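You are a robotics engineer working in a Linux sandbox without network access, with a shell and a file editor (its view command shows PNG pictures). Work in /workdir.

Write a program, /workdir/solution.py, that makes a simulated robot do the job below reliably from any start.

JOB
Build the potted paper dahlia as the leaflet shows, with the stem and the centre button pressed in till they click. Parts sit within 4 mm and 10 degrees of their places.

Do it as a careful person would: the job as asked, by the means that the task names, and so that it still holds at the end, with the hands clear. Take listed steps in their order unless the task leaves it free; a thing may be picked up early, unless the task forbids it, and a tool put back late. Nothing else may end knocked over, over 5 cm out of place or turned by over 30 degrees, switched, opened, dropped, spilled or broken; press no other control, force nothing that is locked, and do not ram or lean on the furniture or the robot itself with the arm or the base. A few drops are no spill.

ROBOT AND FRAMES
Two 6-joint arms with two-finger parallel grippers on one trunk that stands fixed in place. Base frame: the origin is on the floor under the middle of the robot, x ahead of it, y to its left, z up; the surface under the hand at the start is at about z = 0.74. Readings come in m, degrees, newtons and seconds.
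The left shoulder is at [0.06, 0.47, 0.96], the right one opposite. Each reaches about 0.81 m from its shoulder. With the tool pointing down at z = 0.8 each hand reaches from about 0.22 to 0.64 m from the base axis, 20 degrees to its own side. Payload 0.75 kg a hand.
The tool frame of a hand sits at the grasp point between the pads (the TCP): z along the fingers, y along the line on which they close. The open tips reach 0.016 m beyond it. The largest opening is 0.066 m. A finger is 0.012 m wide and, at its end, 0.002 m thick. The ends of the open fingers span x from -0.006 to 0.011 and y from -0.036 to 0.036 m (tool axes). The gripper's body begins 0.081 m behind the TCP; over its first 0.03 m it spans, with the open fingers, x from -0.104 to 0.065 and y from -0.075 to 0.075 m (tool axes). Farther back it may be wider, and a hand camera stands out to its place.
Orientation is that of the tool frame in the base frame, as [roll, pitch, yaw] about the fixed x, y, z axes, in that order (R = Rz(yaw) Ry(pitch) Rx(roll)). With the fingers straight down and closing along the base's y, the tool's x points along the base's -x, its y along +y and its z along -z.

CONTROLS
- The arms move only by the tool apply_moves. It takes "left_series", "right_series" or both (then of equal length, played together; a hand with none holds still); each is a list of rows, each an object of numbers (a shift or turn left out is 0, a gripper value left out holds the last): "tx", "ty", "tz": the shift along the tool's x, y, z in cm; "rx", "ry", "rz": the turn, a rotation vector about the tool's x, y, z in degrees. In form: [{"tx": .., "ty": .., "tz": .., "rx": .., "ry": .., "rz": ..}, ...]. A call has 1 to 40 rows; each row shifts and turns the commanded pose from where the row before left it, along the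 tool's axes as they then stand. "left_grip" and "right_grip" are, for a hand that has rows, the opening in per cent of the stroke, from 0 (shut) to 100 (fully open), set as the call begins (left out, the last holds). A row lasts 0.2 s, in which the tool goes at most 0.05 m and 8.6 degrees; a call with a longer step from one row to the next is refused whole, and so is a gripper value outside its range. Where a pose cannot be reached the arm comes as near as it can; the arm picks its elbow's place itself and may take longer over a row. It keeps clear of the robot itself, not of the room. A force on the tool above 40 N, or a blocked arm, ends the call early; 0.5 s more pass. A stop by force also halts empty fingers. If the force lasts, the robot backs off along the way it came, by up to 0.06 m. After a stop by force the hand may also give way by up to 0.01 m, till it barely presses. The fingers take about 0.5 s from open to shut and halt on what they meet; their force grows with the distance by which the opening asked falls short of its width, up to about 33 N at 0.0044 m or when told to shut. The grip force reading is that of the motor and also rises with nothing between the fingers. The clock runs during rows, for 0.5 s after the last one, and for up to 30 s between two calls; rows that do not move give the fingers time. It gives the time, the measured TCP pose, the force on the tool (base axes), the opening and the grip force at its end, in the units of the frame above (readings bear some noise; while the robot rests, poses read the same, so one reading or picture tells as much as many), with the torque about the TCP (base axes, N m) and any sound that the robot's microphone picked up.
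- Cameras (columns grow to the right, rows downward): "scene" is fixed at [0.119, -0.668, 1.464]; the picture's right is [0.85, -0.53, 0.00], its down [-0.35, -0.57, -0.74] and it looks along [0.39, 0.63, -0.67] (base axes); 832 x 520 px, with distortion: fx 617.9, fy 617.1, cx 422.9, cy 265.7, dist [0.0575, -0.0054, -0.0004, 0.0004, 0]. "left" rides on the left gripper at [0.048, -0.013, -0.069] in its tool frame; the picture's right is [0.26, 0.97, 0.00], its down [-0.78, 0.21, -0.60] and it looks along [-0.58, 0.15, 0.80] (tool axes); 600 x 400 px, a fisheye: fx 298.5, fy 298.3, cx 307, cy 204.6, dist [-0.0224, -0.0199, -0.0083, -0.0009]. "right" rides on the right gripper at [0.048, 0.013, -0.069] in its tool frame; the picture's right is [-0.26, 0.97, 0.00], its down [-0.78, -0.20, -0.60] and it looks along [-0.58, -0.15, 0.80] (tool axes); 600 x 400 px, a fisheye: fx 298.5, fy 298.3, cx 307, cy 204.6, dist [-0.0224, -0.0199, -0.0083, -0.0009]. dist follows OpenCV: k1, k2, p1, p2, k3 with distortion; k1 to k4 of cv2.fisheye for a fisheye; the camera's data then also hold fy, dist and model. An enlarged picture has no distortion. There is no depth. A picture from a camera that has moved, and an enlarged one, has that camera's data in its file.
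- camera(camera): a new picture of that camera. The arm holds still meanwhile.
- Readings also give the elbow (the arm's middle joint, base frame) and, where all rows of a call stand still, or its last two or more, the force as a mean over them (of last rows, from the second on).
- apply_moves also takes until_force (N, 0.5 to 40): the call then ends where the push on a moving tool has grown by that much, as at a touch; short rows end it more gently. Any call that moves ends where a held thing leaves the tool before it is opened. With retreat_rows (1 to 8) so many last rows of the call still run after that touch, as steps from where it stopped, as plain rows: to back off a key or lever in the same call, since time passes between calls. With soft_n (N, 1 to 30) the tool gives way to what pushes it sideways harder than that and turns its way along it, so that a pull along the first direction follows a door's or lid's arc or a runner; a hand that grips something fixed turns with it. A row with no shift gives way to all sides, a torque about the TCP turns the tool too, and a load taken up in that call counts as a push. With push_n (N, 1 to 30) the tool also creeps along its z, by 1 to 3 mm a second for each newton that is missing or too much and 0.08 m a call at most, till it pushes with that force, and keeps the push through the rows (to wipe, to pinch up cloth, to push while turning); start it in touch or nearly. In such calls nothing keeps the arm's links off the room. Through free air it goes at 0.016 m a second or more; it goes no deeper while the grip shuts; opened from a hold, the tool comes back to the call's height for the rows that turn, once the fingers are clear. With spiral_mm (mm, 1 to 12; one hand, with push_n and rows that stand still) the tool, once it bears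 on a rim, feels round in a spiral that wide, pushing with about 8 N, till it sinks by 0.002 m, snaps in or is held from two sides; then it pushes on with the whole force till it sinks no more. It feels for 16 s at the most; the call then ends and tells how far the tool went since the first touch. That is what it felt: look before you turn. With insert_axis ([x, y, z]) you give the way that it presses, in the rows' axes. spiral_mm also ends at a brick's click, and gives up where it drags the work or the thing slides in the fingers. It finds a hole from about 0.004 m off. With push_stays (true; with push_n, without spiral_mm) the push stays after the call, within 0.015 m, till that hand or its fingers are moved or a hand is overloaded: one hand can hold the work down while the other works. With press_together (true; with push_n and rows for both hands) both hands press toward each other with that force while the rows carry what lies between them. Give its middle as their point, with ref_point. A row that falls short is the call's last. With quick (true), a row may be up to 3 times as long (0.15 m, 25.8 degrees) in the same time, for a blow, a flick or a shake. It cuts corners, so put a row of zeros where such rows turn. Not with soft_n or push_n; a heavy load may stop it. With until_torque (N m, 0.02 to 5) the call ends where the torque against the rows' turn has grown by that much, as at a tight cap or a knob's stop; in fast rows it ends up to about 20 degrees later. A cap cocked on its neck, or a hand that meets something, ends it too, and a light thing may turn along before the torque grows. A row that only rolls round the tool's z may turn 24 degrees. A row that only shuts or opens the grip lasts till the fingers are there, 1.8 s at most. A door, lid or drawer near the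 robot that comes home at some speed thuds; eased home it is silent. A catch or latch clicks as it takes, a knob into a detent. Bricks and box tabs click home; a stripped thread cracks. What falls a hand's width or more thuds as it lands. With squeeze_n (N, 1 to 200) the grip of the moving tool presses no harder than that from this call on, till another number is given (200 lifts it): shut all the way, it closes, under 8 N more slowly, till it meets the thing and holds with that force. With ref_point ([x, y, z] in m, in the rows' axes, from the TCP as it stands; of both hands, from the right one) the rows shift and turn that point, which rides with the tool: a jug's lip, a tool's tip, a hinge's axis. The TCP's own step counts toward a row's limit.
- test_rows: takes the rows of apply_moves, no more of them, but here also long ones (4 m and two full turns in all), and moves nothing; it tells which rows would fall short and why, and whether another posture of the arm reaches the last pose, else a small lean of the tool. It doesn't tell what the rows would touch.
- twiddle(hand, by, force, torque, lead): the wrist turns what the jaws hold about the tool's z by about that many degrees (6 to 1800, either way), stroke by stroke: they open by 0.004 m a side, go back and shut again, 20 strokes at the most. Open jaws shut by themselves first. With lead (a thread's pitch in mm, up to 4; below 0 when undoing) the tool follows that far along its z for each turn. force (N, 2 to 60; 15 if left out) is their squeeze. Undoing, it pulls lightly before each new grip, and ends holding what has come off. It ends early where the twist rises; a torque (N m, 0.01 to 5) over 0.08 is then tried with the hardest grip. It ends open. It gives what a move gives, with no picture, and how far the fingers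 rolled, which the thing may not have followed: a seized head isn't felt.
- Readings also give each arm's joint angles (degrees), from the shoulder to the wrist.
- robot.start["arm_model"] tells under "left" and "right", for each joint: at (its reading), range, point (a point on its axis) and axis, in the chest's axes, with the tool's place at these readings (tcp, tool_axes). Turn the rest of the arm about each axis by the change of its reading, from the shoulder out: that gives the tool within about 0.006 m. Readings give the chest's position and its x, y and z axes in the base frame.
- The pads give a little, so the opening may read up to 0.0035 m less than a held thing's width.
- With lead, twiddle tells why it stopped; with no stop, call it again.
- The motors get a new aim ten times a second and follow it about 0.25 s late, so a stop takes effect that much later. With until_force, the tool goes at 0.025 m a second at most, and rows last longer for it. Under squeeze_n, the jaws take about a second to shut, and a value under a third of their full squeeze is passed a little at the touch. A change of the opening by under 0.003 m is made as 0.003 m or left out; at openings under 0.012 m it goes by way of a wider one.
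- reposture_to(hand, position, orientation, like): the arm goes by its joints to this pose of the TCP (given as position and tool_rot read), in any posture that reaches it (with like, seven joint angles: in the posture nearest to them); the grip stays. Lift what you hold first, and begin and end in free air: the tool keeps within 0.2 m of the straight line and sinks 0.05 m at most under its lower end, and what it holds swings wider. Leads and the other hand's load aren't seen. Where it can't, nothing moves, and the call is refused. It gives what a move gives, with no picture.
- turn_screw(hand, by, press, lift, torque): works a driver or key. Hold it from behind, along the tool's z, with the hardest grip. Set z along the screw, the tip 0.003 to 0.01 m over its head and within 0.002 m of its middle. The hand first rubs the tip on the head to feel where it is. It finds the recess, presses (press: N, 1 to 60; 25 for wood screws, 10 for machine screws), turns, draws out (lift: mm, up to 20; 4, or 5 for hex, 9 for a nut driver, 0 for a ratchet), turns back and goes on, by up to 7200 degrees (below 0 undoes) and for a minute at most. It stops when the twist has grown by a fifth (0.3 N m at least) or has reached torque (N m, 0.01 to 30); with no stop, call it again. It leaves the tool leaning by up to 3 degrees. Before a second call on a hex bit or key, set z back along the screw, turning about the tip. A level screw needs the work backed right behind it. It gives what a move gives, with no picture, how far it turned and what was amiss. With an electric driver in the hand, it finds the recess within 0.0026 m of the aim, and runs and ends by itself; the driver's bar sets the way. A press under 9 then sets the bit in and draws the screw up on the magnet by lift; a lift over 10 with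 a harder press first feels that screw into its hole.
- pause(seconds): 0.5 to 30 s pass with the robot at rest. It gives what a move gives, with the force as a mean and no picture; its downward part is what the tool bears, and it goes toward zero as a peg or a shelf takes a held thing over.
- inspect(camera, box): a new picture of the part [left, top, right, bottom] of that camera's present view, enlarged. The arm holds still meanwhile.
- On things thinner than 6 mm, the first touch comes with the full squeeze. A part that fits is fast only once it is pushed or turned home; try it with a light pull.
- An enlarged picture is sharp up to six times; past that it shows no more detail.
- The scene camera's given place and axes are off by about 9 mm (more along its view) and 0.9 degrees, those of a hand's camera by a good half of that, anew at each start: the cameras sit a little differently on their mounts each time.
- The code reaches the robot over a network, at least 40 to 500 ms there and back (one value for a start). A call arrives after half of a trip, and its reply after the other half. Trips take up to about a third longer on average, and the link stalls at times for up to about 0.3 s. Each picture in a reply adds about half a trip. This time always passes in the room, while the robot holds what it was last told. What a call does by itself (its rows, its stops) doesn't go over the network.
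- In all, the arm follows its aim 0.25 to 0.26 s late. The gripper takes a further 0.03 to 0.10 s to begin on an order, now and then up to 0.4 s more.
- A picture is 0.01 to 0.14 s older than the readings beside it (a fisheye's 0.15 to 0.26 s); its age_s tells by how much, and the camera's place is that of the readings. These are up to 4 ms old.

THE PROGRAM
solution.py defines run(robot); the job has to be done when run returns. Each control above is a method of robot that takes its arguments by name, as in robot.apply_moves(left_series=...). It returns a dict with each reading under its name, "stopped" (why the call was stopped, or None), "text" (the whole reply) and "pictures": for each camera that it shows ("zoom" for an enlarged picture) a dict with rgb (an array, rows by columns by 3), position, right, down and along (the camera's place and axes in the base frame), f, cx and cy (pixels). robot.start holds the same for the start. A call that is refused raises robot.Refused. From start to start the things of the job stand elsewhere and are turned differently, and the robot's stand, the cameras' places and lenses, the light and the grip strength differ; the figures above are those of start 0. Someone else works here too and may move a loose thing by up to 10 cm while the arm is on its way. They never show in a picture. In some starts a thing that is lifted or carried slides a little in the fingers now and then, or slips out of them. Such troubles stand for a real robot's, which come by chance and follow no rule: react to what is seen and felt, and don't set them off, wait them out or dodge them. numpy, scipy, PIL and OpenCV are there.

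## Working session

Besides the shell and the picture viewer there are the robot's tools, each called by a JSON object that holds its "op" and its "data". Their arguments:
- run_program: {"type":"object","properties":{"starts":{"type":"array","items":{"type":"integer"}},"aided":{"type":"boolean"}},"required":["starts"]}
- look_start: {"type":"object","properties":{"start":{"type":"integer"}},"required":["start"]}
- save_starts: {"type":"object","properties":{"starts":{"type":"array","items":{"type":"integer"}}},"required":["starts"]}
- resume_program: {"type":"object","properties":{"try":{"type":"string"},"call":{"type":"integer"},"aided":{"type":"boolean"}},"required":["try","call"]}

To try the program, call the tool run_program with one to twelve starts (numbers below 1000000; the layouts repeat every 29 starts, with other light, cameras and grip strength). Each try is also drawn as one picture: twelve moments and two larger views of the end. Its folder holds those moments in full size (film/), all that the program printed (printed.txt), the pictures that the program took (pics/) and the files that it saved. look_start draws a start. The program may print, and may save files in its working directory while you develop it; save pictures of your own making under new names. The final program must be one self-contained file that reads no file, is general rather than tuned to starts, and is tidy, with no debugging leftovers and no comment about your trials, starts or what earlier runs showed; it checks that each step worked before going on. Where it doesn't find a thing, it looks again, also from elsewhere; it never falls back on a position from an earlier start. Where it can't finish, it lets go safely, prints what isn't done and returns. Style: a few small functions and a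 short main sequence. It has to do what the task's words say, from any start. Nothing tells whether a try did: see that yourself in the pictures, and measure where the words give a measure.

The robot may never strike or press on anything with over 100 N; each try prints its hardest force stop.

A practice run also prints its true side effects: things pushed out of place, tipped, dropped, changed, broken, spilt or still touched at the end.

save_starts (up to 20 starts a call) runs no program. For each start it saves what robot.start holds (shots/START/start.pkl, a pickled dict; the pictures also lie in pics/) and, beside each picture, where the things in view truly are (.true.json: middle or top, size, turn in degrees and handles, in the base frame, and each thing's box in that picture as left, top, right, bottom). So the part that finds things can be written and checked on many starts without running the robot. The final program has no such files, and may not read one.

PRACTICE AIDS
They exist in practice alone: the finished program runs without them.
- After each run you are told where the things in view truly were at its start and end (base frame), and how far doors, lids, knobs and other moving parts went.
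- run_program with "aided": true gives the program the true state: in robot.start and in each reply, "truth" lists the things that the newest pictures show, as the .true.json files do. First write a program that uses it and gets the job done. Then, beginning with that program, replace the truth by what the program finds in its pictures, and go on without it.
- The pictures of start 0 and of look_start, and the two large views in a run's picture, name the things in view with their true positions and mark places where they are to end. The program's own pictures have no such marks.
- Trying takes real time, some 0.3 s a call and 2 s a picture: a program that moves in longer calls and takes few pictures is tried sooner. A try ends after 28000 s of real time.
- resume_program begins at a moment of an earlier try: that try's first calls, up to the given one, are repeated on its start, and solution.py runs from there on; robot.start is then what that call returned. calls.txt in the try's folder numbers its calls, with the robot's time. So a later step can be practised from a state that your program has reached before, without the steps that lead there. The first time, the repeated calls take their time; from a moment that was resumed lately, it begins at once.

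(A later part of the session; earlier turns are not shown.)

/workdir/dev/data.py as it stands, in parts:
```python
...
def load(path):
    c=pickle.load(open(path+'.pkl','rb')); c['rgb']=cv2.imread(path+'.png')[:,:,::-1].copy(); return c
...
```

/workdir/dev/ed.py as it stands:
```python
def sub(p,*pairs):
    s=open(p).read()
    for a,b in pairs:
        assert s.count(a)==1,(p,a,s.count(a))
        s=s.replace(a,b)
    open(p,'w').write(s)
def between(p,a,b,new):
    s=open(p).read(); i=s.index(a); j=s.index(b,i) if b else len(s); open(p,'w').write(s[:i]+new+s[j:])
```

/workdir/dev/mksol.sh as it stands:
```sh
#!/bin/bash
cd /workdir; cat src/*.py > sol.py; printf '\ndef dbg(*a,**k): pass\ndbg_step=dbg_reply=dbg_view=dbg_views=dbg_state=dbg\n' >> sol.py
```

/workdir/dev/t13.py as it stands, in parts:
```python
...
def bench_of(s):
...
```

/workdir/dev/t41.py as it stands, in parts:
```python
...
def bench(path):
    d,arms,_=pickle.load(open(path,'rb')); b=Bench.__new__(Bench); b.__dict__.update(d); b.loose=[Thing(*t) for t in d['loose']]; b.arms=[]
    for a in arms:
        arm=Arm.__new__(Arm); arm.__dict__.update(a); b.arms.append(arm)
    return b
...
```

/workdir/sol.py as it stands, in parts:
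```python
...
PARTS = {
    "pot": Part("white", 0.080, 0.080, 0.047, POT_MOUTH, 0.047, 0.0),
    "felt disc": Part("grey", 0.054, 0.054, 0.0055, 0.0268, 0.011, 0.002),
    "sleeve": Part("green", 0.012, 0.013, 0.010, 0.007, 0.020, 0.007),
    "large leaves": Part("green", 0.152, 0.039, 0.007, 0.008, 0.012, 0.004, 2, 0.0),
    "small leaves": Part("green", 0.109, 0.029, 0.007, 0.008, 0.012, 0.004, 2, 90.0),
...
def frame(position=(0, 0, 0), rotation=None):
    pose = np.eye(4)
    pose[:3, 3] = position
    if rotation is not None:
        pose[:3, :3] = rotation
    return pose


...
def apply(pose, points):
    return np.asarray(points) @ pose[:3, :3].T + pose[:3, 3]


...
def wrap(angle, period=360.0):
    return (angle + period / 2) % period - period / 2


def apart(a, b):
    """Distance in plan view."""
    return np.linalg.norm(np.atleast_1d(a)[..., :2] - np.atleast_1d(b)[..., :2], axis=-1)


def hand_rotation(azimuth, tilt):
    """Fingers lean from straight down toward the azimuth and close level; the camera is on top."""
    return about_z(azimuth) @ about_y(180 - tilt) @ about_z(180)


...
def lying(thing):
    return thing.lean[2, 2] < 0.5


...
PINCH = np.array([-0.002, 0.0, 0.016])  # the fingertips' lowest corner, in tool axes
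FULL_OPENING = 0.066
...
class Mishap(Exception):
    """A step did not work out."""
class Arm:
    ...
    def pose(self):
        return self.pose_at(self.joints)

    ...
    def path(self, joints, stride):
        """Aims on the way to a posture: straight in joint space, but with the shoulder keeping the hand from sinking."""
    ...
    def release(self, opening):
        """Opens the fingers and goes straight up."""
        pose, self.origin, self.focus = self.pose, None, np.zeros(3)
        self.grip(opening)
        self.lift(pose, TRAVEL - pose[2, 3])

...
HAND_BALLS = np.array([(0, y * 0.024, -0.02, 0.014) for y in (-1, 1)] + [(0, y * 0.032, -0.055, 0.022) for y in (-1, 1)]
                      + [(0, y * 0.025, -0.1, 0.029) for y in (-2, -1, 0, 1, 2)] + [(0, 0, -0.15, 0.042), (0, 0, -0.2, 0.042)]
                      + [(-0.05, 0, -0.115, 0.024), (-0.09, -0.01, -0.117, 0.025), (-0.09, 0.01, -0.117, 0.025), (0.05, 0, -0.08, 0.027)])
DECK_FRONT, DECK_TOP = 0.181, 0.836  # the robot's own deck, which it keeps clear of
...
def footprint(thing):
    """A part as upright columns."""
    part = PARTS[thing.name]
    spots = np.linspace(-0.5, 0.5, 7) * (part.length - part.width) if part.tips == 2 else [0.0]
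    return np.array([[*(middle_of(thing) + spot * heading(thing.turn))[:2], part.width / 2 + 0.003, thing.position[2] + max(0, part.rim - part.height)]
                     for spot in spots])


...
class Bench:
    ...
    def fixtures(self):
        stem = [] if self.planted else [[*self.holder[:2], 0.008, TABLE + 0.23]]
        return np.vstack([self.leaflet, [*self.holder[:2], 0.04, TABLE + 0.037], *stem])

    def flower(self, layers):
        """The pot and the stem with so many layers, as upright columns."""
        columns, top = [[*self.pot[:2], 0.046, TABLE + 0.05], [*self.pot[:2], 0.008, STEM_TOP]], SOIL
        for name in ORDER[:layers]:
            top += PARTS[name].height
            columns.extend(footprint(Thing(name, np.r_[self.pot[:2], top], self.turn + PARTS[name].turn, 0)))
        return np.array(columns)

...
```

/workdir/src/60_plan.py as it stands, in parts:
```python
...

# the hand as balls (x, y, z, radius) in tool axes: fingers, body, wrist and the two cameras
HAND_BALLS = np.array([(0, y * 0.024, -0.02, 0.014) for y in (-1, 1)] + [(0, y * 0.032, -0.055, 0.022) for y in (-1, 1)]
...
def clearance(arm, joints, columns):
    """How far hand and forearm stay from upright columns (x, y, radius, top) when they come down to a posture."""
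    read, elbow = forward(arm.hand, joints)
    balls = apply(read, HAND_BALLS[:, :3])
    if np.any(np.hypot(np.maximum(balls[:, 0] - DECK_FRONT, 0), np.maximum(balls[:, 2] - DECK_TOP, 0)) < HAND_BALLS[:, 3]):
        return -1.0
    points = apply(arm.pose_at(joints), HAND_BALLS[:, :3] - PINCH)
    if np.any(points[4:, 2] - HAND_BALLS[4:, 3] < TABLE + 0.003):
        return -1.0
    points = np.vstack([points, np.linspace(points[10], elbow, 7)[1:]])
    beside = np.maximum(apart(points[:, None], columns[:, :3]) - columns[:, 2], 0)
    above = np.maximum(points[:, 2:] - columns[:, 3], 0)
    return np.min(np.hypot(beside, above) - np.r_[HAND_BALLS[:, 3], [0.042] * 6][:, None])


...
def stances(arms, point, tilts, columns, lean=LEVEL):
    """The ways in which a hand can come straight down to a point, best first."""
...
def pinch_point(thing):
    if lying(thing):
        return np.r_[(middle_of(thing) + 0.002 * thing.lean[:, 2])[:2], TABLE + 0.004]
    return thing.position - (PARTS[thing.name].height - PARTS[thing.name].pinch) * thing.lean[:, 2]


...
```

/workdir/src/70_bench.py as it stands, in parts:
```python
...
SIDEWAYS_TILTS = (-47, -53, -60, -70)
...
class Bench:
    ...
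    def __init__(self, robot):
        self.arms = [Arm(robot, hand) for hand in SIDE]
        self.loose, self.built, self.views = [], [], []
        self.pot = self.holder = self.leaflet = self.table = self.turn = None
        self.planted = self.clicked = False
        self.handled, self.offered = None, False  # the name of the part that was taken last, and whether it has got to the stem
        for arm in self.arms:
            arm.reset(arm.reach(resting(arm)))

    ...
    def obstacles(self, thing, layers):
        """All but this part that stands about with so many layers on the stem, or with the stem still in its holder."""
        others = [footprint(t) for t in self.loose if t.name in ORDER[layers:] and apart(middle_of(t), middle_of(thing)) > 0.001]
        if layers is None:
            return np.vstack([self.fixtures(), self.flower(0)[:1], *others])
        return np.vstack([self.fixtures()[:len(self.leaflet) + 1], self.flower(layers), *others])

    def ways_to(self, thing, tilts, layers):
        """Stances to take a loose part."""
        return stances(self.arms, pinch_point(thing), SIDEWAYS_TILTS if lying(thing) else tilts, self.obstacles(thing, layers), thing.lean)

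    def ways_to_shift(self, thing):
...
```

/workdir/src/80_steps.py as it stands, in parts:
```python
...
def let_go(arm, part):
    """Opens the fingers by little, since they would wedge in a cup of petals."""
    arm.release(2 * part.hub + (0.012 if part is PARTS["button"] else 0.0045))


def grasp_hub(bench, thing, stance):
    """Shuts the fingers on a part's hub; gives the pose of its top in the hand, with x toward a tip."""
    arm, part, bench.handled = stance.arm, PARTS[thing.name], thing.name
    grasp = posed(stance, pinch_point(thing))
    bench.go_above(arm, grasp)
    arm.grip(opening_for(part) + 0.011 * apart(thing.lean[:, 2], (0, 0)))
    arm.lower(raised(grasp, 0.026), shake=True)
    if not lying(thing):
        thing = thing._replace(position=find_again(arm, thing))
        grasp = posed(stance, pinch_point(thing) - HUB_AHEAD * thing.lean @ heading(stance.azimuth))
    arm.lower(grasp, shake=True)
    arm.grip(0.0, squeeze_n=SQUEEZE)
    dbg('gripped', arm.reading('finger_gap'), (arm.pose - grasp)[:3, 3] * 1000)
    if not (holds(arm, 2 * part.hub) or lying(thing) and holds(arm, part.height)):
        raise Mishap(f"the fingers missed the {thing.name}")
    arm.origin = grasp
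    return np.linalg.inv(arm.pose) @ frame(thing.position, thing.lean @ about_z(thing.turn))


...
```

```bash
cd /workdir && cat dev/e24.py; cat dev/t41.py; cat dev/show.sh dev/rec.sh dev/end.py; python - <<'E'
import pickle
d=pickle.load(open('runs/035_start0/deck.pkl','rb'))
print(len(d))
for x in d[:3]: print(x[0:3], len(x[3]), x[3][0], x[3][-1], x[4][:400])
E
```

```text
def run(robot):
    b = Bench(robot); arm = b.arms[1]; out = []
    for opening in (0.065, 0.026):
        arm.grip(opening)
        for tilt in (21, 30, 44):
            for az in (30, 50, 90, 110, 130, 150, 160):
                start = frame((0.27, -0.03, 0.743), hand_rotation(az, tilt))
                if arm.solve(start, 0 * SLACK) is None or arm.solve(raised(start, 0.2), 0 * SLACK) is None: continue
                arm.swing(at_travel(arm, start))
                poses = [forward(arm.hand, arm.aim)[0]] + [frame((x, -0.03, z), hand_rotation(az, tilt)) @ frame(-PINCH) for x, z in [(0.33, 0.9), (0.33, 0.743), *[(x, 0.743) for x in np.r_[np.arange(0.32, 0.255, -0.01), np.arange(0.25, 0.175, -0.0025)]]]]
                steps = [np.linalg.inv(a) @ c for a, c in zip(poses, poses[1:])]
                rows = [dict(zip(("tx", "ty", "tz", "rx", "ry", "rz"), np.r_[100 * s[:3, 3], turn_of(s[:3, :3])].tolist())) for s in steps][:40]
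                r = robot.test_rows(right_series=rows)
                out.append((opening, tilt, az, [apply(p, PINCH) for p in poses[1:]], r['text']))
    pickle.dump(out, open('deck.pkl', 'wb')); print(out[3][-1][:600])
import sys,time; sys.path.insert(0,'/workdir/dev'); from data import *
import sol; from sol import *
np.set_printoptions(precision=0,suppress=True,linewidth=200)
def bench(path):
    d,arms,_=pickle.load(open(path,'rb')); b=Bench.__new__(Bench); b.__dict__.update(d); b.loose=[Thing(*t) for t in d['loose']]; b.arms=[]
    for a in arms:
        arm=Arm.__new__(Arm); arm.__dict__.update(a); b.arms.append(arm)
    return b
if __name__=='__main__':
    b=bench(sys.argv[1]); print(b.pot*1000,b.holder*1000,b.turn,[(t.name,t.position[:2]*1000) for t in b.loose])
    t,r=b.next_part(); print(t.name,t.position*1000,r)
    w=b.ways_to(t,TILTS,b.layers); print([(x.arm.hand,round(x.strain,1),round(x.azimuth),x.tilt) for x in w[:5]])
    print([(x.arm.hand,round(x.strain,1),round(x.azimuth),x.tilt) for x in stances(b.arms,b.release_point(len(b.built)),THREADING_TILTS,b.leaflet)[:3]])
    for arm in b.arms: print(arm.hand,[s[:2]*1000 for s in b.free_spots(t,arm)[:6]])
#!/bin/bash
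# usage: dev/show.sh DIR  -> lines around mishaps
grep -v '^   ' $1/out.txt | sed 's/shows/s/; s/through/thr/; s/  */ /g' | cut -c1-150 | grep -B${2:-3} -E 'MISHAP|stopped' | head -${3:-24}
#!/bin/bash
# usage: dev/rec.sh DIR [max] -> recovery-related lines
grep -E 'INJECT|MISHAP|leaning|=== relocate| parts lost .*\(|REPLY [^N]' $1/out.txt | sed 's/array//g; s/  */ /g; s/\. / /g; s/\.,/,/g' | awk '{k=$0; sub(/^[0-9]+ /,"",k); if (substr(k,1,22)!=p1 && substr(k,1,22)!=p2 && substr(k,1,22)!=p3) print; p3=p2; p2=p1; p1=substr(k,1,22)}' | cut -c1-140 | head -${2:-30}
# final turns from the last truth dumps: usage dev/end.py "large small calyx crimson dark rose coral peach cream"
import sys
v=[float(x) if x!='-' else None for x in sys.argv[1].split()]
print([None if x is None else round((x-v[0]-t+p/2)%p-p/2) for x,t,p in zip(v[1:],(90,0,0,15,0,18,0,22.5),(180,36,30,30,36,36,45,45))])
42
(0.065, 21, 30) 40 [ 0.33 -0.03  0.9 ] [ 0.175 -0.03   0.743] right hand would fall short: row 4, 5, 6, 7, 8, 9, 10, 11, 12, 13, 14, 15, 16, 17, 18, 19, 20, 21, 22, 23, 24, 25, 26, 27, 28, 29, 30, 31, 32, 33, 34, 35, 36, 37, 38, 39, 40 (row 4: the arm would meet the robot's body; short by 0.009 m and 0.0 degrees; no clear posture reaches the last pose from here)
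(0.065, 21, 50) 40 [ 0.33 -0.03  0.9 ] [ 0.175 -0.03   0.743] right hand would fall short: row 7, 8, 9, 10, 11, 12, 13, 14, 15, 16, 17, 18, 19, 20, 21, 22, 23, 24, 25, 26, 27, 28, 29, 30, 31, 32, 33, 34, 35, 36, 37, 38, 39, 40 (row 7: the arm would meet the robot's body; short by 0.011 m and 0.0 degrees; no clear posture reaches the last pose from here)
(0.065, 21, 90) 40 [ 0.33 -0.03  0.9 ] [ 0.175 -0.03   0.743] right hand would fall short: row 10, 11, 12, 13, 14, 15, 16, 17, 18, 19, 20, 21, 22, 23, 24, 25, 26, 27, 28, 29, 30, 31, 32, 33, 34, 35, 36, 37, 38, 39, 40 (row 10: the arm would meet the robot's body; short by 0.004 m and 0.0 degrees; no clear posture reaches the last pose from here)
```

```bash
cd /workdir && dev/mksol.sh; cat > dev/t45.py <<'E'
import sys,re; sys.path.insert(0,'/workdir/dev'); from data import *
import sol; from sol import *
d=pickle.load(open('runs/035_start0/deck.pkl','rb'))
def deck_ok(pose, opening):
    balls=apply(pose@frame(-PINCH),HAND_BALLS[:,:3])
    c=np.hypot(np.maximum(balls[:,0]-DECK_FRONT,0),np.maximum(balls[:,2]-DECK_TOP,0))-HAND_BALLS[:,3]
    return c.min(), c.argmin()
for op,tilt,az,pts,text in d:
    m=re.search(r'\(row (\d+): ([^;]*); short by ([\d.]+)',text)
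    if not m: print(op,tilt,az,text[:100]); continue
    n=int(m.group(1)); x=pts[n-1][0]; xprev=pts[n-2][0]
    xs=np.arange(0.33,0.17,-0.0005); lim=next((xx for xx in xs if deck_ok(frame((xx,-0.03,0.743),hand_rotation(az,tilt)),op)[0]<0),None)
    print(op,tilt,az,'ok',round(xprev*1000,1),'short',round(x*1000,1),m.group(2)[-12:],m.group(3),'| model',None if lim is None else round(lim*1000,1), deck_ok(frame((lim,-0.03,0.743),hand_rotation(az,tilt)),op)[1] if lim else '')
E
python dev/t45.py
```

```text
0.065 21 30 ok 320.0 short 310.0 robot's body 0.009 | model 323.0 12
0.065 21 50 ok 290.0 short 280.0 robot's body 0.011 | model 297.0 12
0.065 21 90 ok 260.0 short 250.0 robot's body 0.004 | model 255.0 4
0.065 21 110 ok 240.0 short 237.5 robot's body 0.005 | model 238.5 4
0.065 21 130 ok 225.0 short 222.5 robot's body 0.004 | model 217.5 4
0.065 21 150 ok 210.0 short 207.5 robot's body 0.005 | model 215.5 14
0.065 21 160 ok 202.5 short 200.0 robot's body 0.003 | model 216.5 14
0.065 30 30 ok 330.0 short 320.0 robot's body 0.008 | model 330.0 12
0.065 30 50 ok 300.0 short 290.0 robot's body 0.009 | model 305.0 12
0.065 30 90 ok 260.0 short 250.0 robot's body 0.004 | model 258.5 4
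0.065 30 110 ok 235.0 short 232.5 robot's body 0.005 | model 236.0 4
0.065 30 130 ok 217.5 short 215.0 robot's body 0.005 | model 210.5 4
0.065 30 150 ok 202.5 short 200.0 robot's body 0.004 | model 200.0 14
0.065 30 160 ok 192.5 short 190.0 robot's body 0.004 | model 199.5 14
0.065 44 30 ok 330.0 short 330.0 robot's body 0.078 | model 330.0 12
0.065 44 50 ok 310.0 short 300.0 robot's body 0.005 | model 313.5 12
0.065 44 90 ok 260.0 short 250.0 robot's body 0.004 | model 260.0 4
0.065 44 110 ok 230.0 short 227.5 robot's body 0.004 | model 229.5 4
0.065 44 130 ok 207.5 short 205.0 robot's body 0.004 | model 198.0 0
0.065 44 150 ok 195.0 short 192.5 robot's body 0.003 | model 186.5 0
0.065 44 160 ok 185.0 short 182.5 robot's body 0.006 | model 181.0 0
0.026 21 30 ok 320.0 short 310.0 robot's body 0.009 | model 323.0 12
0.026 21 50 ok 290.0 short 280.0 robot's body 0.011 | model 297.0 12
0.026 21 90 ok 260.0 short 250.0 robot's body 0.004 | model 255.0 4
0.026 21 110 ok 240.0 short 237.5 robot's body 0.005 | model 238.5 4
0.026 21 130 ok 222.5 short 220.0 robot's body 0.005 | model 217.5 4
0.026 21 150 ok 200.0 short 197.5 robot's body 0.005 | model 215.5 14
0.026 21 160 ok 195.0 short 192.5 robot's body 0.004 | model 216.5 14
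0.026 30 30 ok 330.0 short 320.0 robot's body 0.008 | model 330.0 12
0.026 30 50 ok 300.0 short 290.0 robot's body 0.009 | model 305.0 12
0.026 30 90 ok 260.0 short 250.0 robot's body 0.004 | model 258.5 4
0.026 30 110 ok 235.0 short 232.5 robot's body 0.005 | model 236.0 4
0.026 30 130 ok 215.0 short 212.5 robot's body 0.004 | model 210.5 4
0.026 30 150 ok 192.5 short 190.0 robot's body 0.004 | model 200.0 14
0.026 30 160 ok 185.0 short 182.5 robot's body 0.005 | model 199.5 14
0.026 44 30 ok 330.0 short 330.0 robot's body 0.078 | model 330.0 12
0.026 44 50 ok 310.0 short 300.0 robot's body 0.005 | model 313.5 12
0.026 44 90 ok 260.0 short 250.0 robot's body 0.004 | model 260.0 4
0.026 44 110 ok 230.0 short 227.5 robot's body 0.004 | model 229.5 4
0.026 44 130 ok 202.5 short 200.0 robot's body 0.003 | model 198.0 0
0.026 44 150 ok 185.0 short 182.5 robot's body 0.003 | model 186.5 0
0.026 44 160 ok 180.0 short 177.5 robot's body 0.004 | model 181.0 0
```

```bash
cd /workdir && grep -v '^   ' runs/034_start48/out.txt | sed 's/array//g; s/  */ /g' | cut -c1-170 | grep -n -E '===|MISHAP|gripped|hover|REPLY' | head -30; ls runs/034_start48 | head -20; ls runs/034_start48/*.pkl | grep -i state | head
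```

```text
13:190 REPLY None snap
15:202 === relocate stamen ring right 56.95 14 1.733 [0.26 0.03 0.75] 76 14
16:243 023_hover name stamen ring shows 1.847 off [-0.44 -1.85 1.06] T TRUE stamen [273 -2 745] yaw 6.0 tilt 0
17:253 gripped 0.0224 [ 0.3 -0.98 -1.54]
19:297 === thread felt disc right 129.9 30 85.84 30 0.3875 0.0125
21:316 026_hover name felt disc shows 1.586 off [ 2.61 -1.59 0.13] T TRUE felt [211 -26 745] yaw -91.0 tilt 0
22:328 gripped 0 [ 1.46 -0.46 15.07]
23:328 MISHAP the fingers missed the felt disc
30:414 === thread felt disc left -128.8 30 -85.57 30 0.35 0.0125
32:464 046_hover name felt disc shows 1.843 off [-0.64 0.74 1.45] T TRUE felt [211 -26 745] yaw -91.0 tilt 0
33:472 gripped 0 [-0.05 -2.43 51.96]
34:472 MISHAP the fingers missed the felt disc
41:562 === thread felt disc left -128.8 30 -85.61 30 0.35 0.0125
43:615 066_hover name felt disc shows 1.844 off [-0.85 0.75 1.37] T TRUE felt [211 -26 745] yaw -91.0 tilt 0
44:621 gripped 0 [-0.16 -2.55 59.43]
45:621 MISHAP the fingers missed the felt disc
52:711 === thread felt disc left -128.8 30 -85.57 30 0.35 0.0125
54:764 086_hover name felt disc shows 1.771 off [-0.66 0.91 1.27] T TRUE felt [211 -26 745] yaw -91.0 tilt 0
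55:770 gripped 0 [-1.03 -2.69 61.28]
56:770 MISHAP the fingers missed the felt disc
68:860 === thread felt disc right 129.8 30 85.59 30 0.3875 0.0125
70:914 106_hover name felt disc shows 1.78 off [ 2.02 -1.37 0.41] T TRUE felt [211 -26 745] yaw -91.0 tilt 0
71:924 gripped 0 [ 1.07 0.78 24.37]
72:924 MISHAP the fingers missed the felt disc
79:1015 === thread felt disc left -128.8 30 -85.57 30 0.35 0.0125
81:1068 126_hover name felt disc shows 1.822 off [-0.67 0.91 1.16] T TRUE felt [211 -26 745] yaw -91.0 tilt 0
82:1075 gripped 0 [-0.22 -2.65 52.19]
83:1075 MISHAP the fingers missed the felt disc
90:1165 === thread felt disc left -128.8 30 -85.59 30 0.35 0.0125
92:1217 146_hover name felt disc shows 1.765 off [-0.45 0.94 1.3 ] T TRUE felt [211 -26 745] yaw -91.0 tilt 0
calls.txt
film
film.png
out.txt
pics
printed.txt
solution.py
state_planted.pkl
state_surveyed.pkl
steps.txt
v
runs/034_start48/state_planted.pkl
runs/034_start48/state_surveyed.pkl
```

```bash
cd /workdir && cat dev/dbg.py dev/e19.py dev/e22.py; grep -E 'right|left' runs/034_start48/calls.txt | head -3
```

```text
import pickle, os, time
from PIL import Image
np.set_printoptions(precision=2, suppress=True, linewidth=200)
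COUNT = [0]
def dbg(*o):
    with open('out.txt', 'a') as f: print('%.0f' % Arm.reply['time'], *[('%.4g' % x if isinstance(x, (float, np.floating)) else x) for x in o], file=f)
def dbg_step(arm, pose):
    with open('steps.txt', 'a') as f: print('%.1f' % arm.reply['time'], arm.hand[0], '%.1f' % (pose[2, 3] * 1000), arm.miss(pose) * 1000, turn_of(arm.pose[:3,:3] @ pose[:3,:3].T), arm.reading('ft_force'), arm.reading('finger_gap'), file=f)
def dbg_reply(arm):
    if arm.reply['stopped'] or arm.reply.get('heard'): dbg('REPLY', arm.reply['stopped'], arm.reply.get('heard'))
def dbg_view(label, view, quiet=False, **extra):
    COUNT[0] += 1; name = '%03d_%s' % (COUNT[0], label); os.makedirs('v', exist_ok=True)
    Image.fromarray(view.rgb).save('v/' + name + '.png', compress_level=1)
    pickle.dump(({k: v for k, v in view.__dict__.items() if k != 'rgb'}, extra), open('v/' + name + '.pkl', 'wb'))
    if not quiet: dbg(name, *[x for k, v in extra.items() if k not in ('ends', 'top', 'foot', 'guess', 'hole', 'found') for x in (k, v)])
def dbg_views(label, views):
    for v in views: dbg_view(label, v, True)
def dbg_state(bench, label):
    d = {k: v for k, v in bench.__dict__.items() if k not in ('arms', 'views')}; d['loose'] = [tuple(t) for t in d['loose']]
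    arms = [{k: v for k, v in a.__dict__.items() if k != 'robot'} for a in bench.arms]
    pickle.dump((d, arms, Arm.reply['time']), open('state_%s.pkl' % label, 'wb'))


TRUTH = [None]
NAME={'weighted clay pot':'pot','felt soil disc':'felt disc','stem sleeve':'sleeve','large leaf pair':'large leaves','small leaf pair':'small leaves','star calyx':'calyx','crimson petal ring':'crimson ring','dark pink petal ring':'dark pink ring','rose pink petal ring':'rose pink ring','coral petal ring':'coral ring','peach petal ring':'peach ring','cream petal ring':'cream ring','stamen ring':'stamen ring','flower stem':'stem'}
class Proxy:
    def __init__(self, robot): self._r = robot
    def __getattr__(self, k):
        f = getattr(self._r, k)
        if k in ('start', 'Refused'): return f
        def g(*a, **kw):
            r = f(*a, **kw)
            if k in ('camera', 'inspect'): TRUTH[0] = r.get('truth')
            return r
        return g
def true_near(point):
    t = TRUTH[0]
    if not t or point is None: return ''
    t = t['things'] if isinstance(t, dict) else t
    t = [x for x in t if NAME.get(x['name']) not in ('pot', 'stem', None)]
    if not t: return ''
    x = min(t, key=lambda x: np.linalg.norm(np.array(x['centre']) + (0, 0, 0.004) - point))
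    return 'TRUE %s %s yaw %s tilt %s' % (NAME[x['name']].split()[0], np.round(np.array(x['centre']) * 1000).astype(int), x.get('yaw'), x.get('tilt'))
_dbg_view = dbg_view
def dbg_view(label, view, quiet=False, **extra):
    if TRUTH[0] and not quiet:
        if label in ('hover', 'hold', 'petals', 'seated', 'in'): extra['T'] = true_near(extra.get('top'))
        os.makedirs('v', exist_ok=True); pickle.dump(TRUTH[0], open('v/%03d.truth' % (COUNT[0] + 1), 'wb'))
    _dbg_view(label, view, quiet, **extra)
_run = run
def run(robot): _run(Proxy(robot))
MISHAPS = 7

# inject drops during the swing toward the stem
MISHAPS = 9
RNG = [None]; DROPS = {}
_swing = Arm.swing
BENCH = [None]
_init = Bench.__init__
def init(self, robot):
    _init(self, robot); BENCH[0] = self
    RNG[0] = np.random.default_rng(int(abs(robot.start['left_position'][0]) * 1e4))
    for layer in [RNG[0].choice([1, 3, 5]), *RNG[0].choice([2, 4, 6, 7, 8, 9, 10, 11, 12, 13], 3, replace=False)]: DROPS[int(layer)] = RNG[0].uniform(0.3, 0.9)
    dbg('DROPS', DROPS)
Bench.__init__ = init
def swing(self, pose):
    b = BENCH[0]
    if b is not None and self.origin is not None and b.offered and len(b.built) in DROPS:
        share = DROPS.pop(len(b.built)); aims = list(self.path(self.reach(pose) - SAG, 0.02)); n = max(1, int(share * len(aims)) - 1)
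        self.play(aims[:n]); self.origin = None
        dbg('INJECT', b.handled, self.pose[:3, 3] * 1000, 'from pot %.0f' % (apart(self.pose[:3, 3], b.pot) * 1000))
        self.play(aims[n:n + 2] + [aims[min(n + 1, len(aims) - 1)]], **{f'{self.hand}_grip': 45.0})
        raise Mishap('of an injected drop')
    _swing(self, pose)
Arm.swing = swing
```

```bash
cd /workdir && cat > dev/t45.py <<'E'
import sys,re; sys.path.insert(0,'/workdir/dev'); from data import *
import sol; from sol import *
d=pickle.load(open('runs/035_start0/deck.pkl','rb'))
D=[]
for op,tilt,az,pts,text in d:
    m=re.search(r'\(row (\d+): ([^;]*); short by ([\d.]+)',text)
    n=int(m.group(1))
    if n>2: D.append((op,tilt,az,pts[n-1][0]+float(m.group(3))))
BODY=np.array([(0, y * 0.025, -0.1, 0.029) for y in (-2, -1, 0, 1, 2)] + [(0, 0, -0.15, 0.042), (0, 0, -0.2, 0.042)]
                      + [(-0.05, 0, -0.115, 0.024), (-0.09, -0.01, -0.117, 0.025), (-0.09, 0.01, -0.117, 0.025), (0.05, 0, -0.08, 0.027)])
def lim(op,tilt,az,front,top,a,b):
    B=np.vstack([[(0,y*(op/2+a),-0.02,0.014) for y in (-1,1)],[(0,y*(op/2+b),-0.055,0.022) for y in (-1,1)],BODY])
    p=apply(frame((0,0,0.743),hand_rotation(az,tilt))@frame(-PINCH),B[:,:3])
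    dz=np.maximum(p[:,2]-top,0); ok=dz<B[:,3]
    return np.max(front+np.sqrt(np.maximum(B[:,3]**2-dz**2,0))[ok]-p[ok,0])
res=[]
for front in np.arange(.178,.195,.001):
  for top in np.arange(.83,.87,.002):
    for a,b in ((.011,.019),(.006,.012),(.004,.008),(.006,.006)):
        e=np.array([lim(o,t,z,front,top,a,b)-x for o,t,z,x in D])
        if e.min()>0.001: res.append((e[[z>=90 for _,_,z,_ in D]].mean(),front,top,a,b,e))
res.sort(key=lambda r:r[0])
np.set_printoptions(precision=0,suppress=True,linewidth=200)
for r in res[:4]: print(np.round(np.array(r[:5])*1000,1), r[5]*1000)
print([(t,z) for o,t,z,x in D][:20])
E
python dev/t45.py
```

```text
[  9. 188. 838.   6.  12.] [11. 13.  9.  4.  2. 11. 22. 14. 13. 12.  7.  2.  4. 14. 16. 13.  5.  7.  5.  5. 11. 13.  9.  4.  1. 21. 28. 14. 13. 12.  7.  2. 14. 21. 16. 13.  5.  1.  6.  5.]
[ 10. 188. 840.   6.  12.] [11. 13. 10.  5.  2. 12. 23. 14. 13. 13.  7.  2.  6. 15. 16. 13.  5.  7.  5.  5. 11. 13. 10.  5.  2. 22. 29. 14. 13. 13.  7.  2. 16. 22. 16. 13.  5.  1.  6.  5.]
[ 10. 187. 840.  11.  19.] [10. 12.  9.  7.  7. 11. 22. 13. 12. 12.  8.  7.  5. 14. 15. 12. 10. 10.  7.  5. 10. 12.  9.  4.  1. 21. 28. 13. 12. 12.  6.  1. 15. 21. 15. 12.  4.  1.  7.  6.]
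[ 10. 188. 842.   6.   6.] [11. 13. 11.  6.  1. 13. 24. 14. 13. 13.  7.  1.  6. 16. 16. 13.  5.  7.  5.  5. 11. 13. 11.  6.  3. 23. 30. 14. 13. 13.  7.  3. 16. 23. 16. 13.  5.  1.  6.  5.]
[(21, 30), (21, 50), (21, 90), (21, 110), (21, 130), (21, 150), (21, 160), (30, 30), (30, 50), (30, 90), (30, 110), (30, 130), (30, 150), (30, 160), (44, 50), (44, 90), (44, 110), (44, 130), (44, 150), (44, 160)]
```

```bash
cd /workdir && cat >> dev/t45.py <<'E'
print('---')
rng=np.random.default_rng(0)
R=np.array([frame((0,0,0.743),hand_rotation(z,t))@frame(-PINCH) for o,t,z,x in D]); X=np.array([x for *_,x in D]); O=np.array([o for o,*_ in D])
def lims(front,top,a,b,extra):
    out=[]
    for r,op in zip(R,O):
        B=np.vstack([[(0,y*(op/2+a),-0.02,0.014) for y in (-1,1)],[(0,y*(op/2+b),-0.055,0.022) for y in (-1,1)],BODY,extra,extra*(1,-1,1,1)])
        p=apply(r,B[:,:3]); dz=np.maximum(p[:,2]-top,0); ok=dz<B[:,3]
        out.append(np.max(front+np.sqrt(np.maximum(B[:,3]**2-dz**2,0))[ok]-p[ok,0]))
    return np.array(out)-X
from scipy.optimize import differential_evolution
def cost(v):
    e=lims(*v[:4],v[4:]); return e.mean()+30*np.maximum(0.004-e,0).mean()+3*max(0.004-e.min(),0)
r=differential_evolution(cost,[(.175,.195),(.825,.85),(.004,.012),(.008,.02),(0,.05),(0,.07),(-.1,-.02),(.01,.03)],maxiter=40,popsize=8,seed=1,polish=False)
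print(np.round(r.x*1000,1).tolist(), lims(*r.x[:4],r.x[4:])*1000)
E
python dev/t45.py | tail -1
```

```text
[180.6, 843.8, 9.5, 19.8, 8.1, 50.3, -35.3, 21.8] [ 4.  6.  4.  4.  9.  7. 17.  6.  6.  6.  6. 10.  9. 10.  8.  6.  8. 14.  7.  4.  4.  6.  4.  4. 10. 17. 23.  6.  6.  6.  6. 14. 19. 16.  8.  6.  8. 20. 17. 11.]
```

```bash
cd /workdir && cat dev/t19.py | head -60; cat dev/data.py | head -50; python - <<'E'
import json,glob
for s in range(20):
    f=glob.glob(f'shots/{s}/pics/*scene*.true.json')
    t=json.load(open(f[0])); t=t['things'] if isinstance(t,dict) else t
    m=sorted((x['centre'][0],x['name'],round(x['centre'][1],3)) for x in t if 'centre' in x)[:2]
    print(s,[(round(a,3),b[:8],c) for a,b,c in m])
E
```

```text
import sys; sys.path.insert(0,'dev')
from t13 import *
np.set_printoptions(precision=3,suppress=True)
def shift(b,th,o):
    t=time.time(); r=b.better_place(th)
    if r: b.loose=[r[2] if x is th else x for x in b.loose]; o.append('%s@%s %s%d s%.1f>%s %.0fs'%(th.name,b.layers,r[0].arm.hand[0],r[0].tilt,r[0].strain,r[2].position[:2],time.time()-t))
    else: o.append(f'FAIL {th.name}@{b.layers} {time.time()-t:.0f}s')
    return r
for s in map(int,sys.argv[1:]):
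    b=bench_of(s); t=time.time(); b.choose_turn(); o=[]
    for planted in (False,True):
        b.planted=planted
        for th in list(b.loose):
            if b.hemmed_in(th): shift(b,th,o)
    for n in ORDER[:-1]:
        th,r=b.next_part()
        if not r and shift(b,th,o): th,r=b.next_part()
        if not r: o.append('NO '+n)
        elif r[0]>2.8: o.append(f'{n} {r[0]:.1f}')
        b.built.append(n); b.loose=[x for x in b.loose if x is not th]
    print(s,'turn',b.turn,'%.0fs'%(time.time()-t),'; '.join(o),flush=True)
import sys,json,pickle,glob
sys.path.insert(0,'/workdir')
import cv2,numpy as np
def load(path):
    c=pickle.load(open(path+'.pkl','rb')); c['rgb']=cv2.imread(path+'.png')[:,:,::-1].copy(); return c
def truth(s):
    d={}
    for cam in ('scene','left','right'):
        for t in json.load(open(f'/workdir/shots/{s}/pics/000_{cam}.true.json'))['things']: d[(t['name'],tuple(t['centre']))]=t
    return list(d.values())
def grid(ims,w,scale=1):
    ims=[np.clip(i,0,255).astype(np.uint8) for i in ims]; ims=[i if i.ndim==3 else np.dstack([i]*3) for i in ims]
    while len(ims)%w: ims.append(ims[0]*0)
    g=np.vstack([np.hstack(ims[i:i+w]) for i in range(0,len(ims),w)])
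    if scale!=1: g=cv2.resize(g,None,fx=scale,fy=scale,interpolation=cv2.INTER_AREA if scale<1 else cv2.INTER_CUBIC)
    cv2.imwrite('/workdir/view/a.png',g[:,:,::-1])
NAME={'weighted clay pot':'pot','felt soil disc':'felt disc','stem sleeve':'sleeve','large leaf pair':'large leaves','small leaf pair':'small leaves','star calyx':'calyx','crimson petal ring':'crimson ring','dark pink petal ring':'dark pink ring','rose pink petal ring':'rose pink ring','coral petal ring':'coral ring','peach petal ring':'peach ring','cream petal ring':'cream ring','stamen ring':'stamen ring','flower stem':'stem'}
def survey(run,s,N=9):
    import sol
    class R: start=pickle.load(open(f'/workdir/shots/{s}/start.pkl','rb'))
    arms=[sol.Arm(R,h) for h in sol.SIDE]; shots=[]
    for a in arms:
        for n in range(N):
            c=load(f'/workdir/runs/{run}_start{s}/{a.hand}_{n}'); shots.append((a,c))
    return arms,shots
def plot(series,w=640,h=150,label=''):
    im=np.full((h,w,3),255,np.uint8); lo=min(np.min(s) for s in series); hi=max(np.max(s) for s in series)+1e-9
    Y=lambda v:(h-8-(np.asarray(v)-lo)/(hi-lo)*(h-16)).astype(int)
    if lo<0<hi: cv2.line(im,(0,int(Y(0))),(w,int(Y(0))),(200,200,200))
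    for s,c in zip(series,[(0,0,200),(220,0,0),(0,150,0),(200,150,0)]):
        p=np.c_[np.linspace(4,w-4,len(s)).astype(int),Y(s)].astype(np.int32); cv2.polylines(im,[p],False,c,1,cv2.LINE_AA)
        for q in p: cv2.circle(im,tuple(map(int,q)),1,c,-1)
    cv2.putText(im,'%s %.2f..%.2f'%(label,lo,hi),(4,12),0,0.4,(0,0,0)); im[-1]=0; im[:,-1]=0; return im
def loadv(path):
    import sol
    path=path[:-4] if path.endswith(('.png','.pkl')) else path
    d,e=pickle.load(open(path+'.pkl','rb')); v=sol.View.__new__(sol.View); v.__dict__.update(d); v.rgb=cv2.imread(path+'.png')[:,:,::-1].copy(); return v,e
0 [(0.242, 'rose pin', -0.28), (0.247, 'felt soi', -0.132)]
1 [(0.258, 'star cal', 0.078), (0.267, 'stem sle', -0.013)]
2 [(0.299, 'stem sle', 0.162), (0.318, 'stem sle', 0.073)]
3 [(0.223, 'felt soi', 0.124), (0.236, 'star cal', 0.228)]
4 [(0.271, 'felt soi', -0.159), (0.289, 'crimson ', 0.195)]
5 [(0.251, 'star cal', 0.149), (0.29, 'rose pin', -0.117)]
6 [(0.271, 'felt soi', 0.013), (0.289, 'cream pe', -0.098)]
7 [(0.287, 'stem sle', -0.146), (0.321, 'star cal', 0.31)]
8 [(0.298, 'stem sle', -0.027), (0.302, 'stem sle', 0.038)]
9 [(0.284, 'rose pin', -0.262), (0.3, 'star cal', -0.014)]
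10 [(0.292, 'stem sle', 0.024), (0.325, 'stamen r', -0.268)]
11 [(0.245, 'stamen r', -0.005), (0.27, 'star cal', 0.11)]
12 [(0.217, 'star cal', -0.053), (0.249, 'rose pin', -0.23)]
13 [(0.287, 'crimson ', 0.322), (0.3, 'stem sle', -0.111)]
14 [(0.278, 'rose pin', -0.336), (0.297, 'stem sle', -0.207)]
15 [(0.311, 'star cal', 0.188), (0.33, 'peach pe', 0.019)]
16 [(0.266, 'rose pin', -0.032), (0.272, 'stem sle', 0.147)]
17 [(0.251, 'star cal', 0.097), (0.255, 'stamen r', -0.078)]
18 [(0.278, 'rose pin', -0.202), (0.291, 'crimson ', 0.259)]
19 [(0.208, 'star cal', 0.066), (0.211, 'felt soi', -0.026)]
```

```bash
cd /workdir && cat dev/t13.py | head -40
```

```text
import sys,time; sys.path.insert(0,'dev')
from data import *
from sol import *
import sol
def bench_of(s):
    class R: start=pickle.load(open('shots/0/start.pkl','rb'))
    b=Bench.__new__(Bench); b.arms=[Arm(R,h) for h in SIDE]; b.built=[]; b.planted=False; b.loose=[]; b.turn=90
    for t in truth(s):
        n=NAME.get(t['name']); c=np.array(t['centre'])
        if n=='pot': b.pot=np.r_[c[:2],SOIL]
        elif n=='stem': b.holder=np.r_[c[:2],TABLE]
        elif n: b.loose.append(Thing(n,np.r_[c[:2],TABLE+PARTS[n].height],t['yaw'],9))
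    a=bearing(b.holder); m=b.holder+0.08*heading(a*0)
    b.leaflet=np.array([[*(m+(back+0.012)*heading(0.)+al*heading(90.))[:2],0.014,TABLE+1.73*(back+0.012)] for back in np.arange(0,.15,.02) for al in np.arange(-.24,.25,.02)])
    return b
if __name__=='__main__':
  for s in map(int,sys.argv[1:]):
    b=bench_of(s); t=time.time(); b.choose_turn(); o=[]; t1=time.time()-t
    for th in b.loose:
        r=b.route(th,ORDER.index(th.name) if th.name!='sleeve' else 5)
        if not r: o.append(f'NO {th.name} d={apart(th.position,b.pot):.2f} takes {len(b.ways_to(th,THREADING_TILTS,ORDER.index(th.name)))}/{len(b.ways_to(th,THREADING_TILTS+OTHER_TILTS))}')
        elif r[0]>2.2: o.append(f'{th.name} {r[0]:.1f}')
    print(s,len(b.loose),'turn',b.turn,'%.0fs %.0fs'%(t1,time.time()-t),o,flush=True)
```

```bash
cd /workdir && python - <<'E'
import sys; sys.path.insert(0,'dev')
from t13 import *
o=[]
for s in range(20):
    b=bench_of(s); d=[t for t in b.loose if t.name=='felt disc']
    if not d: continue
    d=d[0]; c=np.vstack([footprint(t) for t in b.loose if t is not d]+[b.flower(0)[:1],b.fixtures()[-2:]])
    o.append(int(1000*np.min(apart(c,d.position)-c[:,2]-0.027)))
print(o)
E
```

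```text
[58, 42, 37, 33, 39, 39, 41, 29, 36, 35, 30, 54, 26, 30, 35, 37, 24, 35, 48, 23]
```

```bash
cd /workdir && cat dev/ed.py && python - <<'E'
import sys; sys.path.insert(0,'dev')
from ed import *
between('src/60_plan.py', "# the hand as balls", "SKEWS = ", '''def hand_balls(opening):
    """The hand as balls (x, y, z, radius) in tool axes: fingers, body, wrist and the two cameras."""
    fingers = [(0, side * (opening / 2 + out), z, radius) for out, z, radius in ((0.011, -0.02, 0.014), (0.019, -0.055, 0.022)) for side in (-1, 1)]
    body = [(0, y * 0.025, -0.1, 0.029) for y in (-2, -1, 0, 1, 2)] + [(0, 0, -0.15, 0.042), (0, 0, -0.2, 0.042)]
    return np.array(fingers + body + [(-0.05, 0, -0.115, 0.024), (-0.09, -0.01, -0.117, 0.025), (-0.09, 0.01, -0.117, 0.025), (0.05, 0, -0.08, 0.027)])


HAND_BALLS, OPEN_HAND_BALLS = hand_balls(0.026), hand_balls(FULL_OPENING)
DECK_FRONT, DECK_TOP = 0.186, 0.84  # the robot's own deck, which it keeps clear of
''')
sub('src/60_plan.py', ("balls = apply(read, HAND_BALLS[:, :3])", "balls = apply(read, OPEN_HAND_BALLS[:, :3])"))
sub('src/70_bench.py', ("        self.loose, self.built, self.views = [], [], []\n", "        self.loose, self.built, self.views = [], [], []\n        self.misses = []  # place, hand and azimuth of each grasp that failed\n"),
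 ('''        """Stances to take a loose part."""
        return stances(self.arms, pinch_point(thing), SIDEWAYS_TILTS if lying(thing) else tilts, self.obstacles(thing, layers), thing.lean)
''', '''        """Stances to take a loose part, if possible unlike those in which the fingers have missed it."""
        ways = stances(self.arms, pinch_point(thing), SIDEWAYS_TILTS if lying(thing) else tilts, self.obstacles(thing, layers), thing.lean)
        misses = [(hand, azimuth) for place, hand, azimuth in self.misses if apart(place, thing.position) < 0.01]
        return [way for way in ways if all(way.arm.hand != hand or abs(wrap(way.azimuth - azimuth)) > 14 for hand, azimuth in misses)] or ways
'''))
sub('src/80_steps.py', ('''        raise Mishap(f"the fingers missed the {thing.name}")
''', '''        bench.misses.append((thing.position, arm.hand, stance.azimuth))
        raise Mishap(f"the fingers missed the {thing.name}")
'''),
('''    """Opens the fingers by little, since they would wedge in a cup of petals."""
    arm.release(2 * part.hub + (0.012 if part is PARTS["button"] else 0.0045))
''','''    """In the narrow cup of the cream ring the fingers would wedge if they opened as wide as elsewhere."""
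    arm.release(2 * part.hub + (0.0045 if part is PARTS["cream ring"] else 0.01))
'''))
E
sed -n '/^def turn_layer/,/^def check_turn/p' src/80_steps.py | head -3; grep -v '^   ' runs/034_start46/out.txt | sed 's/array//g; s/  */ /g' | cut -c1-150 | grep -E -B4 -A3 'turned' | head -40
```

```text
def sub(p,*pairs):
    s=open(p).read()
    for a,b in pairs:
        assert s.count(a)==1,(p,a,s.count(a))
        s=s.replace(a,b)
    open(p,'w').write(s)
def between(p,a,b,new):
    s=open(p).read(); i=s.index(a); j=s.index(b,i) if b else len(s); open(p,'w').write(s[:i]+new+s[j:])
def turn_layer(bench, arm, layer):
    """Takes the top layer by its hub again, from the side if it lies far below the stem's tip, lifts it a little and turns it right."""
    part, columns = PARTS[ORDER[layer]], np.vstack([bench.fixtures(), *map(footprint, bench.loose)])
1225 === thread dark pink ring right -20.2 30 28.34 30 0.2375 0.1
1243 086_top shows 1.448 off [ 1.7 -0.8 0. ]
1244 087_seated name crimson ring turn 39.5 off -7.519 T TRUE crimson [470 -13 901] yaw 92.0 tilt 0
1275 088_seated name crimson ring turn 39.5 off -7.778 T TRUE crimson [470 -14 906] yaw 92.0 tilt 0
1284 turned (np.float64(77.17431214383575), 30) 0.017 [-0.62 -0.04 0.09]
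1302 089_top shows 1.418 off [0. 0.1 0. ]
1304 090_seated name crimson ring turn 39.5 off 1.189 T TRUE crimson [470 -13 901] yaw 101.0 tilt 0
1327 091_hover name dark pink ring shows 2.166 off [-0.87 -0.92 -2.57] T TRUE dark [ 537 -232 746] yaw 6.0 tilt 0
--
1492 === thread coral ring left 30.94 30 -32.7 30 0.35 0.2626
1510 105_top shows 1.441 off [-2.6 0.7 0. ]
1511 106_seated name rose pink ring turn 39.5 off 11.11 T TRUE rose [470 -13 924] yaw 122.0 tilt 0
1533 107_seated name rose pink ring turn 39.5 off 13.57 T TRUE rose [469 -11 924] yaw 123.0 tilt 1
1534 turned (np.float64(-20.83505292349583), 35) 0.0069 [ 1. -0.81 0.07]
1543 108_top shows 1.439 off [ 0.6 -0.2 0. ]
1544 109_seated name rose pink ring turn 39.5 off -0.7204 T TRUE rose [471 -13 924] yaw 110.0 tilt 0
1568 110_hover name coral ring shows 2.339 off [-0.9 -0.5 0.01] T TRUE coral [462 281 749] yaw 85.0 tilt 0
--
1632 === thread peach ring left -43.03 30 -38.81 30 0.1977 0.217
1636 116_top shows 1.444 off [0.3 0.1 0. ]
1637 117_seated name coral ring turn 57.5 off 13.22 T TRUE coral [471 -13 935] yaw 33.0 tilt 0
1659 118_seated name coral ring turn 57.5 off -10.82 T TRUE coral [470 -13 937] yaw 47.0 tilt 0
1667 turned (np.float64(-20.778523849632734), 35) 0.016 [0.19 0.33 0.65]
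1677 119_top shows 1.438 off [-0.1 -0.2 0. ]
1678 120_seated name coral ring turn 57.5 off 0.2789 T TRUE coral [471 -13 935] yaw 58.0 tilt 0
1701 121_hover name peach ring shows 2.276 off [ 1.15 -1.05 -1.65] T TRUE peach [ 340 -154 749] yaw -10.0 tilt 0
```

```bash
cd /workdir && for s in 30 44; do echo == $s; dev/show.sh runs/034_start$s 3 20; done; echo; dev/show.sh runs/034_start45 16 24
```

```text
== 30
1533 118_top s 1.383 off [-0.5 0. 0. ]
1534 119_seated name peach ring turn 59.5 off -7.73 T TRUE peach [457 22 945] yaw -173.0 tilt 0
1563 120_seated name peach ring turn 59.5 off -10.47 T TRUE peach [456 21 948] yaw -177.0 tilt 0
1565 REPLY stopped in row 2 (left hand): the held thing left the tool; the commanded pose is now the measured one None
1566 MISHAP the left arm was stopped
--
1676 139_top s 1.397 off [-0.1 -0.1 0. ]
1677 140_seated name peach ring turn 59.5 off -8.805 T TRUE peach [457 21 945] yaw -174.0 tilt 0
1705 141_seated name peach ring turn 59.5 off -11.75 T TRUE peach [457 20 950] yaw -177.0 tilt 0
1707 REPLY stopped in row 2 (left hand): the held thing left the tool; the commanded pose is now the measured one None
1708 MISHAP the left arm was stopped
--
1803 === thread cream ring left -86.71 30 -85.9 30 0.2749 0.125
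1826 160_top s 1.389 off [-0.2 -0.3 0. ]
1827 161_seated name peach ring turn 59.5 off -7.346 T TRUE peach [457 21 945] yaw -172.0 tilt 0
1855 REPLY stopped in row 2 (left hand): the held thing left the tool; the commanded pose is now the measured one None
1856 MISHAP the left arm was stopped
== 44
901 gripped 0.0145 [ 1.98 0.36 -0.33]
905 050_hold s 2.174 thr 1.709 moved [ 1.8 0.25 -1.44] at [ 5.55 -0.03 -4.8 ] T TRUE small [ 461 -158 783] yaw -72.0 tilt 1
905 051_petals turn -66.38 off -5 T TRUE small [ 461 -158 783] yaw -72.0 tilt 1
923 REPLY stopped in row 1 (right hand): the held thing left the tool; the commanded pose is now the measured one thud
924 MISHAP the right arm was stopped
--
1316 gripped 0.0163 [ 2.81 -0.93 2.3 ]
1322 090_hold s 1.73 thr 1.188 moved [ 1.81 0.23 -1.25] at [ 2.42 0.67 -1.34] T TRUE cream [490 186 785] yaw -146.0 tilt 1
1322 091_petals turn -21.14 off 11.58 T TRUE cream [490 186 786] yaw -146.0 tilt 1
1340 REPLY stopped in row 34 (left hand): the held thing left the tool; the commanded pose is now the measured one thud
1341 MISHAP the left arm was stopped
--
2934 198_hold s 1.61 thr 1.335 moved [ 1.4 -3.44 -1.29] at [ 2.25 0.69 -2.47] T TRUE cream [405 240 788] yaw -46.0 tilt 1
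2934 199_petals turn 15.41 off -16.38 T TRUE cream [405 240 788] yaw -46.0 tilt 1
2944 turn -54.74 323 0.2957
2945 REPLY stopped in row 1 (left hand): the held thing left the tool; the commanded pose is now the measured one thud
2946 MISHAP the left arm was stopped

86 calibration 0.4371
86 survey [0.45 0.12 0.79] [0.63 0.18 0.74] 
86 side [458.49 -42.26 747. ] [ 9.73 12.33] 88.75 17
86 side [271.88 145.48 747. ] [10.3 12.33] 134.1 14
86 side [375.53 169.24 747. ] [10.1 12.02] 96.39 13
86 parts lost [] built 0 []
127 019_top s 1.001 off [0.7 1.6 0. ]
140 020_stem width 0.0071 s 0.8334
170 021_hole round 1.287 s 0.9612
180 022_hole round 1.183 s 0.9629
180 hole [-0.09 -1.64 0. ] [1.28 0.11 0. ]
201 entry [0.37 0.03 0.13]
216 REPLY None snap
217 planted True [ 0.74 1.02 -32.57]
231 === relocate calyx left -90.09 30 0.8047 [0.56 0.25 0.75] 11.25 30
264 023_hover name calyx s 0.199 off [ 5.01 -6.34 0.91] T TRUE calyx [628 89 746] yaw 82.0 tilt 0
264 MISHAP the calyx is not in its place
--
2373 165_in s 1.178 T TRUE stamen [446 124 975] yaw -125.0 tilt 17
2383 166_hold s 1.551 thr 1.164 moved [ 0.66 -0.95 0.25] at [ 6.72 1.04 -5.93] T TRUE stamen [446 122 997] yaw -125.0 tilt 17
2396 entry [0.88 0.26 0.3 ]
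2398 167_in s 0.7095 T TRUE stamen [446 123 977] yaw -125.0 tilt 16
2408 168_hold s 1.539 thr 1.096 moved [-0.06 -0.02 0. ] at [ 6.67 1.07 -5.96] T TRUE stamen [446 123 994] yaw -125.0 tilt 17
2424 entry [ 1.13 -0.36 1.18]
```

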